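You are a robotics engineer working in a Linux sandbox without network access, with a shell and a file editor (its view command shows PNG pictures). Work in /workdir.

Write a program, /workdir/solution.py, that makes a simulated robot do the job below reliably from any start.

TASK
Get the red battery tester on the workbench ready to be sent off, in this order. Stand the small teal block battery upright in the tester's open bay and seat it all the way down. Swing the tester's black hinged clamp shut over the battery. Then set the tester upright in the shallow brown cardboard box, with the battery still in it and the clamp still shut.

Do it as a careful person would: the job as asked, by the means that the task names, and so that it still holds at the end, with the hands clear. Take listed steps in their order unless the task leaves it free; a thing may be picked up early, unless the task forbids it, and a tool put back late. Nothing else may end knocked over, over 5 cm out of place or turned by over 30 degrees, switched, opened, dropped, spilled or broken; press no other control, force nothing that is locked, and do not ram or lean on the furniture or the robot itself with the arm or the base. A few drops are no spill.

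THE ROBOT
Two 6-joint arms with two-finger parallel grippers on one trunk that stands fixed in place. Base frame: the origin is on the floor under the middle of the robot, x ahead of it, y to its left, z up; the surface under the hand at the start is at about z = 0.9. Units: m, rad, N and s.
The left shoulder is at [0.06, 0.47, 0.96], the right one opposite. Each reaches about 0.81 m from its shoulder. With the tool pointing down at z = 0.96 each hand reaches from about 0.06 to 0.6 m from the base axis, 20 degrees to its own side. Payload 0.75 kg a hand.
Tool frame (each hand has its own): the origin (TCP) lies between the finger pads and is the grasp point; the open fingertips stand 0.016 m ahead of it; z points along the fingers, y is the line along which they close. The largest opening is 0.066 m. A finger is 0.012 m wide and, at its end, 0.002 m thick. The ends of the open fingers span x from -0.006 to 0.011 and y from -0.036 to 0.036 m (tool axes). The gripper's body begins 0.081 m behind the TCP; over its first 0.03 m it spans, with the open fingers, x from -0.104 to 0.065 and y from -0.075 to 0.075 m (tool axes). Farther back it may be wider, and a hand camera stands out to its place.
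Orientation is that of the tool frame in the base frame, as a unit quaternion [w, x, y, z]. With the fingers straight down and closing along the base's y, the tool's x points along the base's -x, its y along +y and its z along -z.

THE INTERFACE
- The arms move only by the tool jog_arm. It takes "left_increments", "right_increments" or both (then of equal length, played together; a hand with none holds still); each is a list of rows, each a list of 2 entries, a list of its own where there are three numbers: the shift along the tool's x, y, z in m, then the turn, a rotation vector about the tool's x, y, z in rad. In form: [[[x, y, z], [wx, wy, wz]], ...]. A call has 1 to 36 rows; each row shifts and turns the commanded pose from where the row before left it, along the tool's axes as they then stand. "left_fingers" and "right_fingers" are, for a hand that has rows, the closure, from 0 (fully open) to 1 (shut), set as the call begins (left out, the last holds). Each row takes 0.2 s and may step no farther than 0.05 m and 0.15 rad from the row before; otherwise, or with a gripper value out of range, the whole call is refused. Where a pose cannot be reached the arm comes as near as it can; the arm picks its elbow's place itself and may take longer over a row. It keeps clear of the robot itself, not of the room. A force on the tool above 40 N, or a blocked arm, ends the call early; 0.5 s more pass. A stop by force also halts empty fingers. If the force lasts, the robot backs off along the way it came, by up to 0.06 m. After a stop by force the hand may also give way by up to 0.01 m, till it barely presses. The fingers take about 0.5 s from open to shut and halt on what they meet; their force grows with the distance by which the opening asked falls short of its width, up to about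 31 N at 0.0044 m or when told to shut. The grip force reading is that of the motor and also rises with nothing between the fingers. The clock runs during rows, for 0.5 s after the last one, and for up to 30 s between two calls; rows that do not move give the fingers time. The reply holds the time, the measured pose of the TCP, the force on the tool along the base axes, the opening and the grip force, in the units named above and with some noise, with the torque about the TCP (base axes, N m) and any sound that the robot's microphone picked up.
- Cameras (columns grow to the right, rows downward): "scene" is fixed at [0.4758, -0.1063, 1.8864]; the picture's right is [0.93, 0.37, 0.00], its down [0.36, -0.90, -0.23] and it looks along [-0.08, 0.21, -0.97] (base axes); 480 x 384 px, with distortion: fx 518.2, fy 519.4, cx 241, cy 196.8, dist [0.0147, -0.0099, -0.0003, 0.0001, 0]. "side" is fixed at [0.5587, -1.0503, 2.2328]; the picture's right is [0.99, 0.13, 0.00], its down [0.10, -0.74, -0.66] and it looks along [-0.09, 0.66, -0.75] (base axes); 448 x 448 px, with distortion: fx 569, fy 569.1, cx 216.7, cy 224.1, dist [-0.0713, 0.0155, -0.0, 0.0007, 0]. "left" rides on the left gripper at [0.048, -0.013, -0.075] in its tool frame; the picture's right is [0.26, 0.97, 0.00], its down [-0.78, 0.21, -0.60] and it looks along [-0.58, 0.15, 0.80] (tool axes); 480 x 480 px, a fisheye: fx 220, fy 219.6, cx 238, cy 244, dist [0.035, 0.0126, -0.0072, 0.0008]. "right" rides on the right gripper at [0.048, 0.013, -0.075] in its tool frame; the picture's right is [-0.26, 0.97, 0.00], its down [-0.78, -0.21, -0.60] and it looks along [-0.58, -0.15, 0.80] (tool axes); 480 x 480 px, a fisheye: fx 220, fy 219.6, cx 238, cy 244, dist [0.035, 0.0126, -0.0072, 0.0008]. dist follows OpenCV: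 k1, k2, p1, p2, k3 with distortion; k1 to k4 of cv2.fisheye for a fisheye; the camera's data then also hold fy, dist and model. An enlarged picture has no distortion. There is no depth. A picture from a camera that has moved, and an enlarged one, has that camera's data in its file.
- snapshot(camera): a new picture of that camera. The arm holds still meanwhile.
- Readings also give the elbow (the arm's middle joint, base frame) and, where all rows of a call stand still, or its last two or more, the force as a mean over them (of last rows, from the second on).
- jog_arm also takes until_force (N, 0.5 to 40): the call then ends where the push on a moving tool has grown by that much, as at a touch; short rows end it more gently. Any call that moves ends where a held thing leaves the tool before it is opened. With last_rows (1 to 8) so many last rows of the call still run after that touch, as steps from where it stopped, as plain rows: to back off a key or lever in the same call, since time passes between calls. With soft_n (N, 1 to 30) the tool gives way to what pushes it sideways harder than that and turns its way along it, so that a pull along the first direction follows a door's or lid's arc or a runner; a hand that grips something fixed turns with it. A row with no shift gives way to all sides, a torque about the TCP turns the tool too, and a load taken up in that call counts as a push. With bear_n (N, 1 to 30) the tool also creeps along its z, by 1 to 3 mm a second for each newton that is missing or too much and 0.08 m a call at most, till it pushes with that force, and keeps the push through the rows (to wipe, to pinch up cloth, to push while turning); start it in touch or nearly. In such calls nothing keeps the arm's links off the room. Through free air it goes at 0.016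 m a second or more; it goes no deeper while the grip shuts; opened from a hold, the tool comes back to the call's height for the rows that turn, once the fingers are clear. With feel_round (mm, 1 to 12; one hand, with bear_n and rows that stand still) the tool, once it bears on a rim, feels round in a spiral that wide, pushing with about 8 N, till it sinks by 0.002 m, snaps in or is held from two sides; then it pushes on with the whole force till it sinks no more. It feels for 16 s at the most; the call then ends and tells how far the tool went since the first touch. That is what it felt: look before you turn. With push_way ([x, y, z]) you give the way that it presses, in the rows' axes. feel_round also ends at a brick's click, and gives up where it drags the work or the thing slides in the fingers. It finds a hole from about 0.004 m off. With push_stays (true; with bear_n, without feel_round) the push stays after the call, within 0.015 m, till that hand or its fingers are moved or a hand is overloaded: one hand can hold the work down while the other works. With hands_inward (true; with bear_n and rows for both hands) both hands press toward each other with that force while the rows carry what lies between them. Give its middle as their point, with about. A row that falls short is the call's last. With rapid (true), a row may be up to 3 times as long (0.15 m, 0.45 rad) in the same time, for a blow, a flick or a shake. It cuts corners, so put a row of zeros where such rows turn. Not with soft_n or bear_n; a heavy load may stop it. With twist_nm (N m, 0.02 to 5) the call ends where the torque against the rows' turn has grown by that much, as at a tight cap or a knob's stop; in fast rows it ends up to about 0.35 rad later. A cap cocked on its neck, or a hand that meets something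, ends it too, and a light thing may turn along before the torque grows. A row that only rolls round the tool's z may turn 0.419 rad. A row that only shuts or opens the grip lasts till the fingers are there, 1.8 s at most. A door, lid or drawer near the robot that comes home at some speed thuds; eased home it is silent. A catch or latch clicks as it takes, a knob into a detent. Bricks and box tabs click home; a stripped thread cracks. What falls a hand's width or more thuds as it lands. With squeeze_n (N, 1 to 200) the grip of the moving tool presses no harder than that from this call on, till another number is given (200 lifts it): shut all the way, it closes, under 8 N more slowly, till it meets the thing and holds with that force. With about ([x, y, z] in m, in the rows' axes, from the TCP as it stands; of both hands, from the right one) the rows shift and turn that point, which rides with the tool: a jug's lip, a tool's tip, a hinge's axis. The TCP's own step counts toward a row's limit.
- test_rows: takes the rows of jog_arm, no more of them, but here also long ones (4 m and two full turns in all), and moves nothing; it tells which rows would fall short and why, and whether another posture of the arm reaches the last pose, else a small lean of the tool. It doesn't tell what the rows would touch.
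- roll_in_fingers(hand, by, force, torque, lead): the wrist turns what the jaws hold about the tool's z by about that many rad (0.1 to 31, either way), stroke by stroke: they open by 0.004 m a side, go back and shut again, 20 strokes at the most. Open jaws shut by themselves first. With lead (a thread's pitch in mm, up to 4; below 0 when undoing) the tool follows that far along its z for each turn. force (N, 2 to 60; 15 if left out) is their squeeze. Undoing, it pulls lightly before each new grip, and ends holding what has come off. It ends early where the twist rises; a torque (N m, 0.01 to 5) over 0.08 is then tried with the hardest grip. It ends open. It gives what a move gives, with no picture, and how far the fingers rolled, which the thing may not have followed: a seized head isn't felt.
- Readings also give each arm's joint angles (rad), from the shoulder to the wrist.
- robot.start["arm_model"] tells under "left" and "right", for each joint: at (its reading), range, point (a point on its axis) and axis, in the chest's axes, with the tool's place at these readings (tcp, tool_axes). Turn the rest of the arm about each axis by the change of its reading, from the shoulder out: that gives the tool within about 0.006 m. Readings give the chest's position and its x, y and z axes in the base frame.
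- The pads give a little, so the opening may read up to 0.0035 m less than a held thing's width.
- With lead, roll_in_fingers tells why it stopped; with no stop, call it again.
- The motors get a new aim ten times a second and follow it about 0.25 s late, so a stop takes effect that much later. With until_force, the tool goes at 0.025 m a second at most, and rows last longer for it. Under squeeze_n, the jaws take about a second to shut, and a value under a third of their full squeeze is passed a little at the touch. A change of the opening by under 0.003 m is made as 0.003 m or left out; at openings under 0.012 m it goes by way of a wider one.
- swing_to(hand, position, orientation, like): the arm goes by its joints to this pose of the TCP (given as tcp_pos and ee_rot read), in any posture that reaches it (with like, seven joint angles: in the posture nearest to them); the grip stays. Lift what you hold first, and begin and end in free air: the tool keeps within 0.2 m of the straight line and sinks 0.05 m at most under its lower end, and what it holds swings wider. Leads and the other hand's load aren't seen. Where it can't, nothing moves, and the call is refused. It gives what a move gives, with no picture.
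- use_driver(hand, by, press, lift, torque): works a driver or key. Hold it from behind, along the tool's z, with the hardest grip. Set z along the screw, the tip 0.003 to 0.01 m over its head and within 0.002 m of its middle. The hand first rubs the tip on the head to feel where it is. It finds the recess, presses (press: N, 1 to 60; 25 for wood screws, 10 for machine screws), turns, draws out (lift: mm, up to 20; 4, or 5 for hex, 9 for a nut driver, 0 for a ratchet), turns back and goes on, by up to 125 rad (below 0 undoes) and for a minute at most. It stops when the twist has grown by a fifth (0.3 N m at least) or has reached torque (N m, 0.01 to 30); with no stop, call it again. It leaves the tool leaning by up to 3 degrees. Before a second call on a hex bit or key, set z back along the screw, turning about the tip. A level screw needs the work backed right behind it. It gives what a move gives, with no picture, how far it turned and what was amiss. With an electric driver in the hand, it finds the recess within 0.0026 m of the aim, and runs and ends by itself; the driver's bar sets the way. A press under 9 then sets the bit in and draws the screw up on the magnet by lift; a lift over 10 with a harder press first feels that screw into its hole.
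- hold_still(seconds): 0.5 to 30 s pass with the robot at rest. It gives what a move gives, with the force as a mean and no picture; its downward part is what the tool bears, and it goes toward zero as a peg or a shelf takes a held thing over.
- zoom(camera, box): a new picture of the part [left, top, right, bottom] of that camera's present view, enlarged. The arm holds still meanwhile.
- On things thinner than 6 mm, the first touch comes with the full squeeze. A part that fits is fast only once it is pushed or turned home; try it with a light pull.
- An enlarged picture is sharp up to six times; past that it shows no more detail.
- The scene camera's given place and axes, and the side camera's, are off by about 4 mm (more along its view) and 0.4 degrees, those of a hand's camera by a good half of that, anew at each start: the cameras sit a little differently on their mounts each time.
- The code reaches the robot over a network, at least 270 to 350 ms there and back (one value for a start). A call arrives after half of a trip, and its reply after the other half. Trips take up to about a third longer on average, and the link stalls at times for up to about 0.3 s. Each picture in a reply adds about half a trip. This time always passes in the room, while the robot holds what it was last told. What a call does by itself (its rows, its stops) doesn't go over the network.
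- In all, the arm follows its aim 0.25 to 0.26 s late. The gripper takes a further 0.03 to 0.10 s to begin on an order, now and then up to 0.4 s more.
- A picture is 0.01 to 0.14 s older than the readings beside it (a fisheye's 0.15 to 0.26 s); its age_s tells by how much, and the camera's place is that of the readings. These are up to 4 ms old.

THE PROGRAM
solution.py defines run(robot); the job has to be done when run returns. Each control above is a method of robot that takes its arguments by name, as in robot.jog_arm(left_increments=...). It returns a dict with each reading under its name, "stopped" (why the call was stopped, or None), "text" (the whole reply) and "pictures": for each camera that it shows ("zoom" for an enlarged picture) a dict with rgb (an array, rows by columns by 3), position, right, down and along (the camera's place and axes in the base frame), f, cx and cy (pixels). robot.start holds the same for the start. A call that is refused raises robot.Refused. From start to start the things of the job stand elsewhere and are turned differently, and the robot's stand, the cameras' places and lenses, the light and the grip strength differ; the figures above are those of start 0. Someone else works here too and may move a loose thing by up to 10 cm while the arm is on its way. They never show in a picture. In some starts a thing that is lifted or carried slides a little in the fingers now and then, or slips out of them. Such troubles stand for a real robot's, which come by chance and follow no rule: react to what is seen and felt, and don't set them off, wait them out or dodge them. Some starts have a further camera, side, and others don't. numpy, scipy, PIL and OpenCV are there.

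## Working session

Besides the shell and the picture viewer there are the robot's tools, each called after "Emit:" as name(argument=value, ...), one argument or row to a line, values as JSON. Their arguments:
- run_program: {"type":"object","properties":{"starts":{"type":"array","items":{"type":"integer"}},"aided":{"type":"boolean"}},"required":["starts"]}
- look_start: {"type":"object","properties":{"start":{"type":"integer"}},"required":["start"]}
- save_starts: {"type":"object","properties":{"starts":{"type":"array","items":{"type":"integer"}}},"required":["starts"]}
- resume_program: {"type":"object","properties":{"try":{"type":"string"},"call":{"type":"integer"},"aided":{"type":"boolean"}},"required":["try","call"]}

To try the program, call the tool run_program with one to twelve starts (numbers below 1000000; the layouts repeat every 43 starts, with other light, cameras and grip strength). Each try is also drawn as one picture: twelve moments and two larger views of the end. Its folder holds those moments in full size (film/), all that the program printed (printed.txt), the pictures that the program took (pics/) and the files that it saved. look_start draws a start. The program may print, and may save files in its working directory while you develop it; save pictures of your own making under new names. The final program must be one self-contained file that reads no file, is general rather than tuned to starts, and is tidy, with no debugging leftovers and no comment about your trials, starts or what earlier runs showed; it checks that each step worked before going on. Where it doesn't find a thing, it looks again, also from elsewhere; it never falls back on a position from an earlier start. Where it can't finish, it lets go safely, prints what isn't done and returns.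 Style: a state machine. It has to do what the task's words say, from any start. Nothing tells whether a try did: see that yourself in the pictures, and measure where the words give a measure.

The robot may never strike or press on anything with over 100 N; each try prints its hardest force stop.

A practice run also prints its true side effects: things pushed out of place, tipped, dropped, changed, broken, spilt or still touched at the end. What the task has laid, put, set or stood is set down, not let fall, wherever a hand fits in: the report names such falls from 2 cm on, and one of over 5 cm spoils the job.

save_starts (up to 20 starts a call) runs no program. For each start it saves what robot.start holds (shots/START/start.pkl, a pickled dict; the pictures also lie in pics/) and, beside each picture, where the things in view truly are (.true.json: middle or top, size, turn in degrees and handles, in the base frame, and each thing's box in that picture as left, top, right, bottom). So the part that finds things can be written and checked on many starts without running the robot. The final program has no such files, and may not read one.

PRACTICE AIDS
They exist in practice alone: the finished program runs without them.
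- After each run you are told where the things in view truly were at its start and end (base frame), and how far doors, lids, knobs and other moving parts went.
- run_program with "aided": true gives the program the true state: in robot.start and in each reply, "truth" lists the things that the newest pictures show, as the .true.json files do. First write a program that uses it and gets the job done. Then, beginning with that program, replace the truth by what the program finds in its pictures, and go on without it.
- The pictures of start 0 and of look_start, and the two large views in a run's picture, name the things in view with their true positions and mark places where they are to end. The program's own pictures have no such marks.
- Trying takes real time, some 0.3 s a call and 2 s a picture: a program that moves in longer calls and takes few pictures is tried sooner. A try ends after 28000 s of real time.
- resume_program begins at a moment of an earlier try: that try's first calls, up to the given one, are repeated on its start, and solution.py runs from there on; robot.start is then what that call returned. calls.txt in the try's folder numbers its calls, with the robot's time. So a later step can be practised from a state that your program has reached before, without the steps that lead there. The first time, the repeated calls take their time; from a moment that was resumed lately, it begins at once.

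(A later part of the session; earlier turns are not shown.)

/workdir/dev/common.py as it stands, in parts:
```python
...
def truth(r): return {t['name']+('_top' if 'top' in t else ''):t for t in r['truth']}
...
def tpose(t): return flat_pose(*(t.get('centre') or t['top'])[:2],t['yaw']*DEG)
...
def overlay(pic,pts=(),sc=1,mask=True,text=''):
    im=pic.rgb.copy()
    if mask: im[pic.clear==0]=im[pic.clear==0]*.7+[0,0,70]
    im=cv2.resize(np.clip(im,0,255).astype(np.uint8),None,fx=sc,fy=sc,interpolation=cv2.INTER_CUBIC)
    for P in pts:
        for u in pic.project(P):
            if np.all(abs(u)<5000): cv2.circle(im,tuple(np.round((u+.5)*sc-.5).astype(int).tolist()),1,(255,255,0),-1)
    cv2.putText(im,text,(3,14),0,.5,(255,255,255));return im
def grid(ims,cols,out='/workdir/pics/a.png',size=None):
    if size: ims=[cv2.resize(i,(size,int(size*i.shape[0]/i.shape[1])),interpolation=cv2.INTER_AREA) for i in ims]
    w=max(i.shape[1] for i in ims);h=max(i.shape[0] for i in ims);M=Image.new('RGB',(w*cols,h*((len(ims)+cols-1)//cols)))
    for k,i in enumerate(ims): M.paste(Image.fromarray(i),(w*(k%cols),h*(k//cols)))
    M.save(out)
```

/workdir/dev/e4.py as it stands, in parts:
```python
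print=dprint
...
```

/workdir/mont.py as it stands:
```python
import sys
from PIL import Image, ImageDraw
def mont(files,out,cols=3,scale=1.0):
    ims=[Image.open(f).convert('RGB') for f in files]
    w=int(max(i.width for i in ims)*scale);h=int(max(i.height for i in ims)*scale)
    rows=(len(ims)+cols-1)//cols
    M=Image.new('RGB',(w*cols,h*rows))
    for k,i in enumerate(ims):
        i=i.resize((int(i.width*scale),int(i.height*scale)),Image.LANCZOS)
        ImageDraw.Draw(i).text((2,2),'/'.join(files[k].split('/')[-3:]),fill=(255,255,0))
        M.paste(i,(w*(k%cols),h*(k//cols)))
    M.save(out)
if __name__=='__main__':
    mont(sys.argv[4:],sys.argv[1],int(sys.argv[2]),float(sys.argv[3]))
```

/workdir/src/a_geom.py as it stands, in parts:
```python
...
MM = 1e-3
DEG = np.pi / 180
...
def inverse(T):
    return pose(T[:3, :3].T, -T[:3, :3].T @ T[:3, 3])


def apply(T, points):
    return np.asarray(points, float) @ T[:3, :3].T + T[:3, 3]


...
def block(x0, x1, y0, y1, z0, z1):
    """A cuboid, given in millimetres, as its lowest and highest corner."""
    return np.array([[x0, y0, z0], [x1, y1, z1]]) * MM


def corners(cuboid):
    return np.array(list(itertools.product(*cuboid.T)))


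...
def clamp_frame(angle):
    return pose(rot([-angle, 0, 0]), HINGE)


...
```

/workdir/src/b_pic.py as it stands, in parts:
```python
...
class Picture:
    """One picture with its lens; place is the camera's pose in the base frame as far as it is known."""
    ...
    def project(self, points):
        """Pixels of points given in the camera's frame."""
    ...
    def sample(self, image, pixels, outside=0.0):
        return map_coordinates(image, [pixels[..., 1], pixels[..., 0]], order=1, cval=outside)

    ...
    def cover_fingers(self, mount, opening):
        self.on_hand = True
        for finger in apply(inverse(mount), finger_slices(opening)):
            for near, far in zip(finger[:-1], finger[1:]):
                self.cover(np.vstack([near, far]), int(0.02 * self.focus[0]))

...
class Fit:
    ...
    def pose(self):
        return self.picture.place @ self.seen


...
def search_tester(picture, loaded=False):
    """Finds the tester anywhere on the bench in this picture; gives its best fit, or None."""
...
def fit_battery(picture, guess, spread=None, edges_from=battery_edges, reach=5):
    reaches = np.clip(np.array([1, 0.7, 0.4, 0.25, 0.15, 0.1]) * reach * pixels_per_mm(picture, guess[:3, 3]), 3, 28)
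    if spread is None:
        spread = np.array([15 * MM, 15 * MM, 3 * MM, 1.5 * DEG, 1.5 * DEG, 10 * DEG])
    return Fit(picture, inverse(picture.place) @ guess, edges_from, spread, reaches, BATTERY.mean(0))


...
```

View /workdir/pics/a.png

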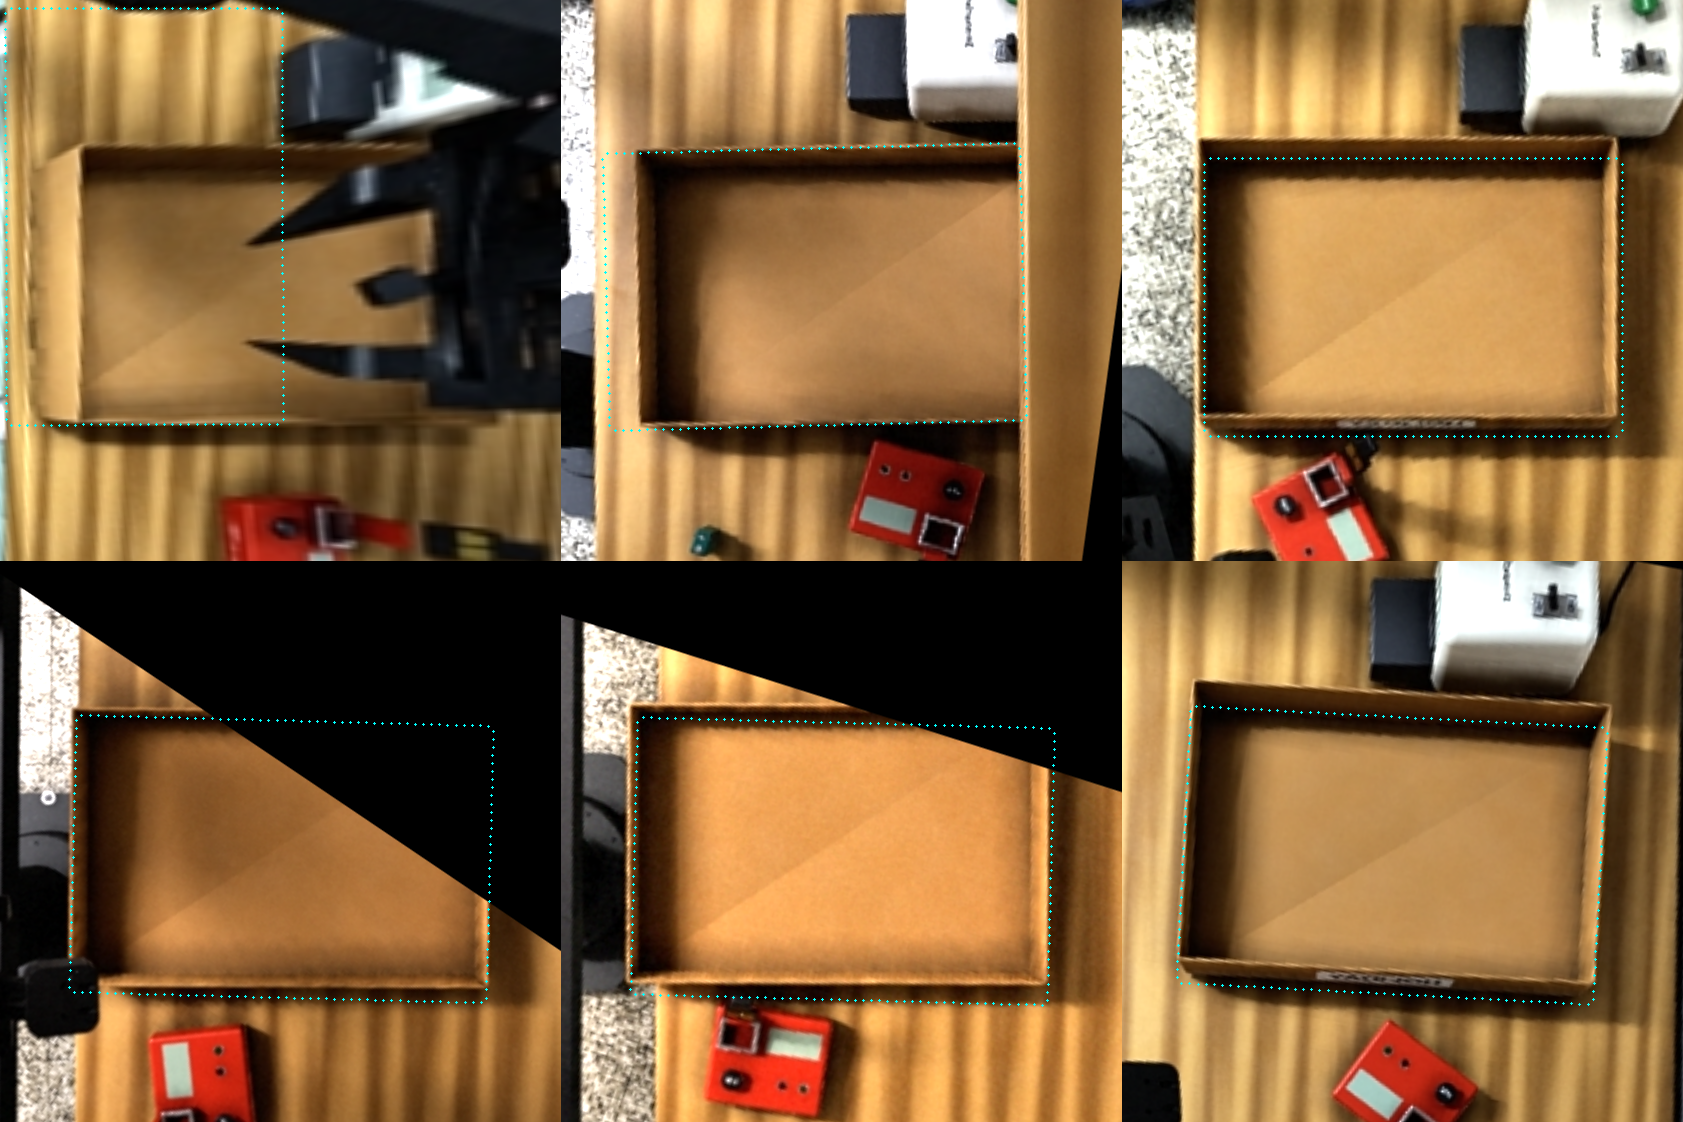

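```bash
cd /workdir; ls runs/008_start5/pics/*zoom.png runs/008_start6/pics/*zoom.png runs/007_start3/pics/*zoom.png | tr '\n' ' '; python3 mont.py pics/a.png 4 0.9 $(ls runs/008_start5/pics/*zoom.png | tail -3) $(ls runs/008_start6/pics/*zoom.png | tail -3|head -1) $(ls runs/008_start6/pics/*zoom.png | sed -n 3p) $(ls runs/006_start0/pics/*zoom.png | tail -6|head -3)
```

```text
runs/007_start3/pics/002_zoom.png runs/007_start3/pics/003_zoom.png runs/007_start3/pics/025_zoom.png runs/007_start3/pics/026_zoom.png runs/007_start3/pics/031_zoom.png runs/007_start3/pics/035_zoom.png runs/007_start3/pics/045_zoom.png runs/007_start3/pics/047_zoom.png runs/007_start3/pics/050_zoom.png runs/007_start3/pics/052_zoom.png runs/007_start3/pics/053_zoom.png runs/007_start3/pics/054_zoom.png runs/007_start3/pics/057_zoom.png runs/008_start5/pics/002_zoom.png runs/008_start5/pics/003_zoom.png runs/008_start5/pics/009_zoom.png runs/008_start5/pics/018_zoom.png runs/008_start5/pics/019_zoom.png runs/008_start5/pics/031_zoom.png runs/008_start5/pics/032_zoom.png runs/008_start5/pics/033_zoom.png runs/008_start6/pics/002_zoom.png runs/008_start6/pics/003_zoom.png runs/008_start6/pics/007_zoom.png runs/008_start6/pics/016_zoom.png runs/008_start6/pics/017_zoom.png runs/008_start6/pics/028_zoom.png runs/008_start6/pics/029_zoom.png runs/008_start6/pics/030_zoom.png 
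```

View /workdir/pics/a.png

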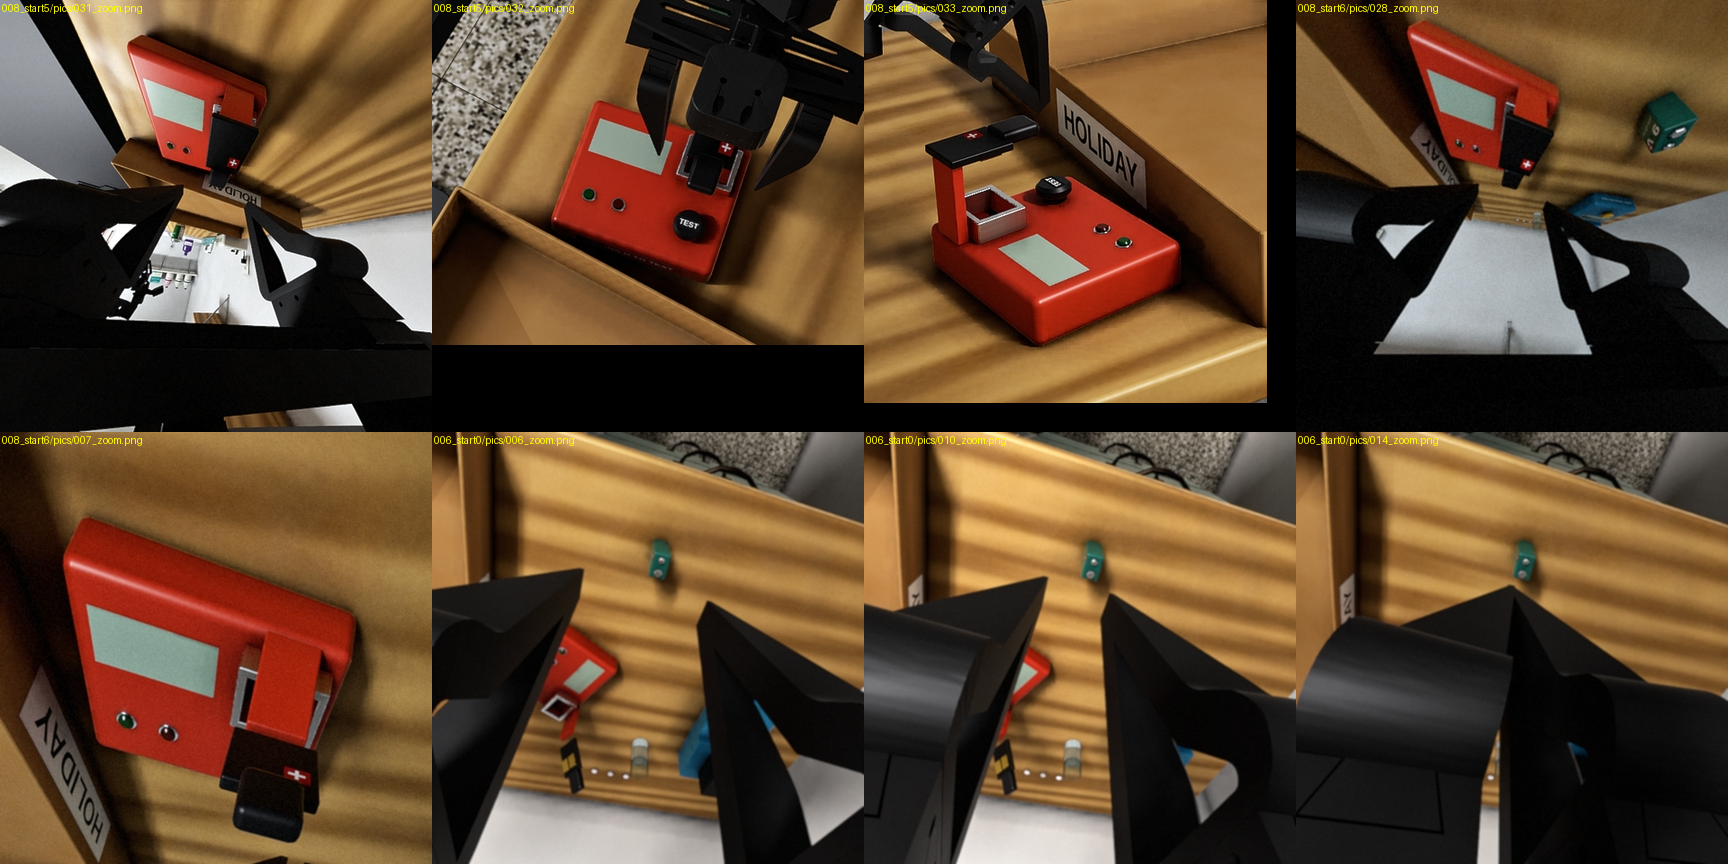

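```bash
cd /workdir/dev; cat >> common.py <<'EOF'
def loadpic(f):
    d=json.load(open(f.replace('.png','.json')));d=d.get('camera',d) if isinstance(d.get('camera'),dict) else d;d['rgb']=np.array(Image.open(f).convert('RGB'));return Picture(d)
def wire(im,pic,T,cub,sc=1,col=(0,255,255)):
    C=corners(cub);U=(pic.project(apply(T,C))+.5)*sc-.5
    for i in range(8):
        for j in range(i):
            if bin(i^j).count('1')==1:cv2.line(im,tuple(np.round(U[i]*16).astype(int).tolist()),tuple(np.round(U[j]*16).astype(int).tolist()),col,1,cv2.LINE_AA,4)
def logpic(l):
    p=Picture(l['pic']);p.place=l['place'];p.cover_fingers(l['mount'],l['opening']);return p
EOF
cat > v8.py <<'EOF'
from common import *
ims=[]
PL=block(-16,16,-42,0,-3,3);TB=block(-9,9,-63,-42,-4,4)
if len(sys.argv)>1: PL=block(*eval(sys.argv[1]));TB=block(*eval(sys.argv[2]))
for f,a in(('008_start5/pics/033',0),('008_start5/pics/032',0),('008_start6/pics/007',115),('008_start6/pics/028',0),('008_start6/pics/030',0),('008_start6/pics/002',115)):
    p=loadpic(f'../runs/{f}_zoom.png');p.on_hand=f[-3:] in('007','028','002');F=search_tester(p);print(F.share)
    p.rgb=255*(p.rgb/255)**.6;im=overlay(p,sc=3,mask=False)
    for c in(PL,TB):wire(im,p,F.seen@clamp_frame(a*DEG),c,3)
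    u=p.project(apply(F.seen@clamp_frame(a*DEG),[0,-.03,0]))*3;M=np.float32([[1,0,200-u[0]],[0,1,200-u[1]]]);ims.append(cv2.warpAffine(im,M,(400,400)))
for s in(3,21):
  for l in pickle.load(open(f'../runs/009_start{s}/log.pkl','rb')):
    if l['tag']=='bat 40':
        p=logpic(l);F=fit_battery(p,tpose(truth(l)['block battery']),reach=8);eye=inverse(F.seen)[:3,3];print(F.pose[:3,3],eye)
        g=np.arange(400)*.1;a,b=np.meshgrid(g-20,g)
        for P in(np.stack([a,0*a+8.5*np.sign(eye[1]),55-b],-1),np.stack([a,20-b,0*a+48],-1)):
            im=np.stack([p.sample(p.rgb[...,k],p.project(apply(F.seen,P*MM))) for k in range(3)],-1).astype(np.uint8).copy()
            im[::50]=255;im[:,::50]=255;ims.append(im)
grid(ims,5)
EOF
python3 v8.py
```

```text
0.8994082840236687
0.7027027027027027
0.9074733096085409
0.7033333333333334
0.2807486631016043
0.8557377049180328
[0.3881 0.1983 0.8967] [-0.0133  0.0819  0.1353]
[0.5773 0.2623 0.8979] [ 0.0118 -0.09    0.1382]
```

View /workdir/pics/a.png

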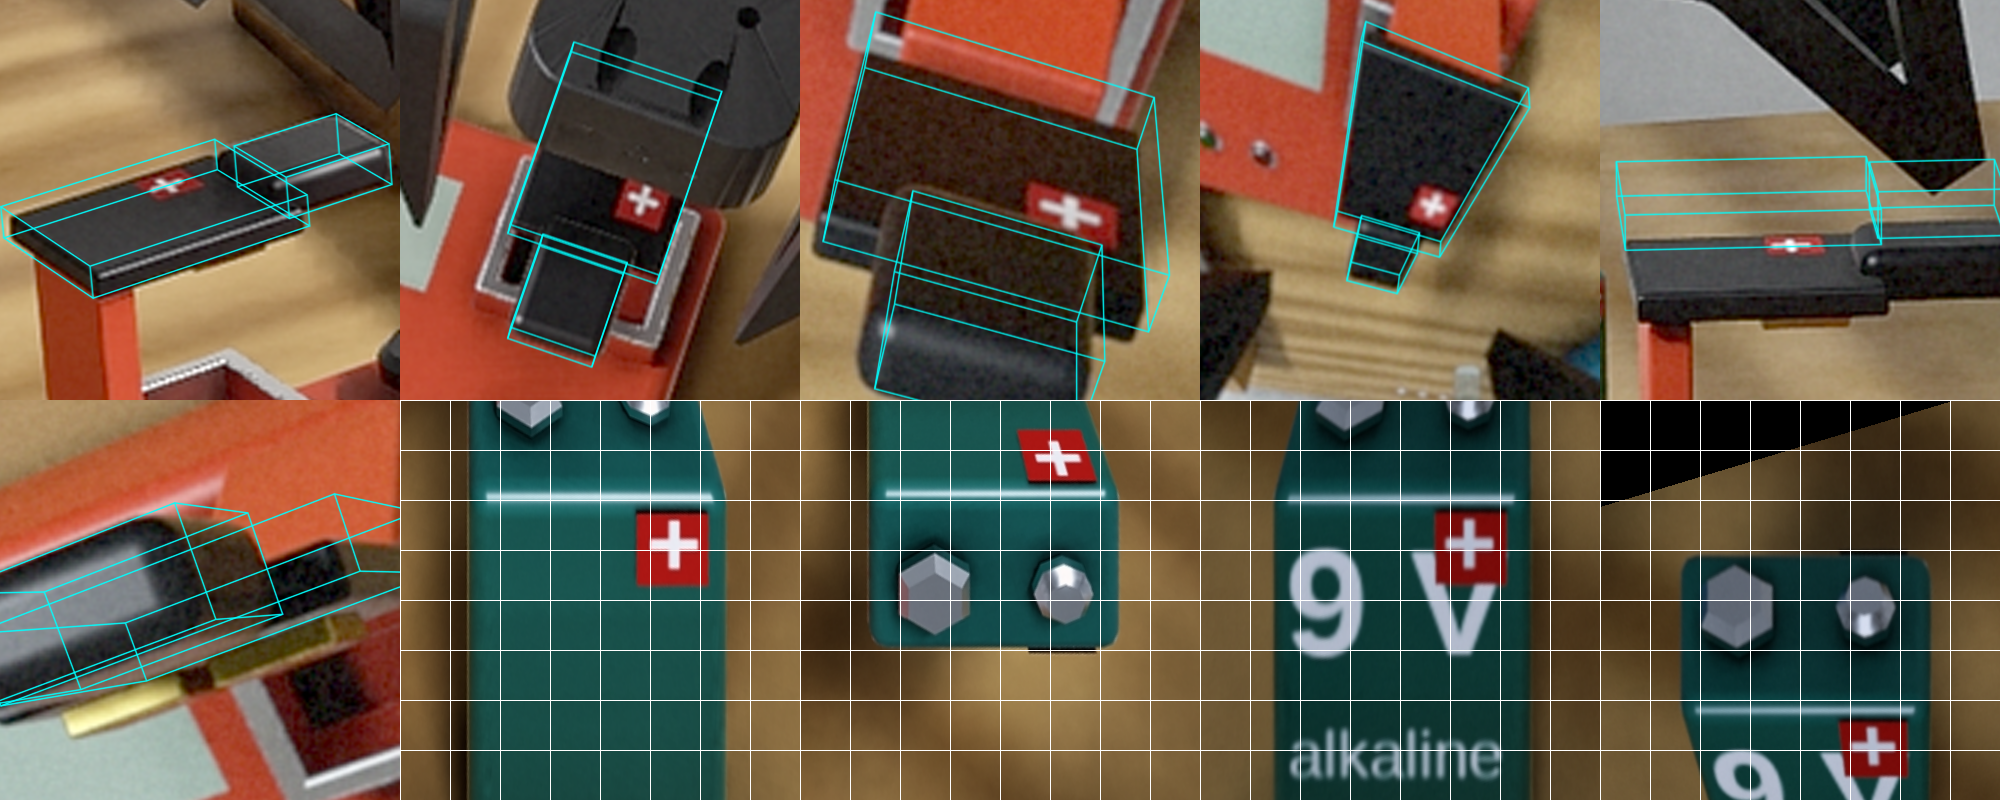

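```bash
cd /workdir/dev; python3 v8.py "(-15.5,15.5,-42,0,-4.3,0)" "(-9.5,9.5,-63,-38,-2,5)" >/dev/null; python3 -c "
from PIL import Image
im=Image.open('../pics/a.png');o=Image.new('RGB',(2000,400));o.paste(im.crop((0,0,1600,400)),(0,0));o.paste(im.crop((0,400,400,800)),(1600,0));o.save('../pics/a.png')"
```

```text
(no output)
```

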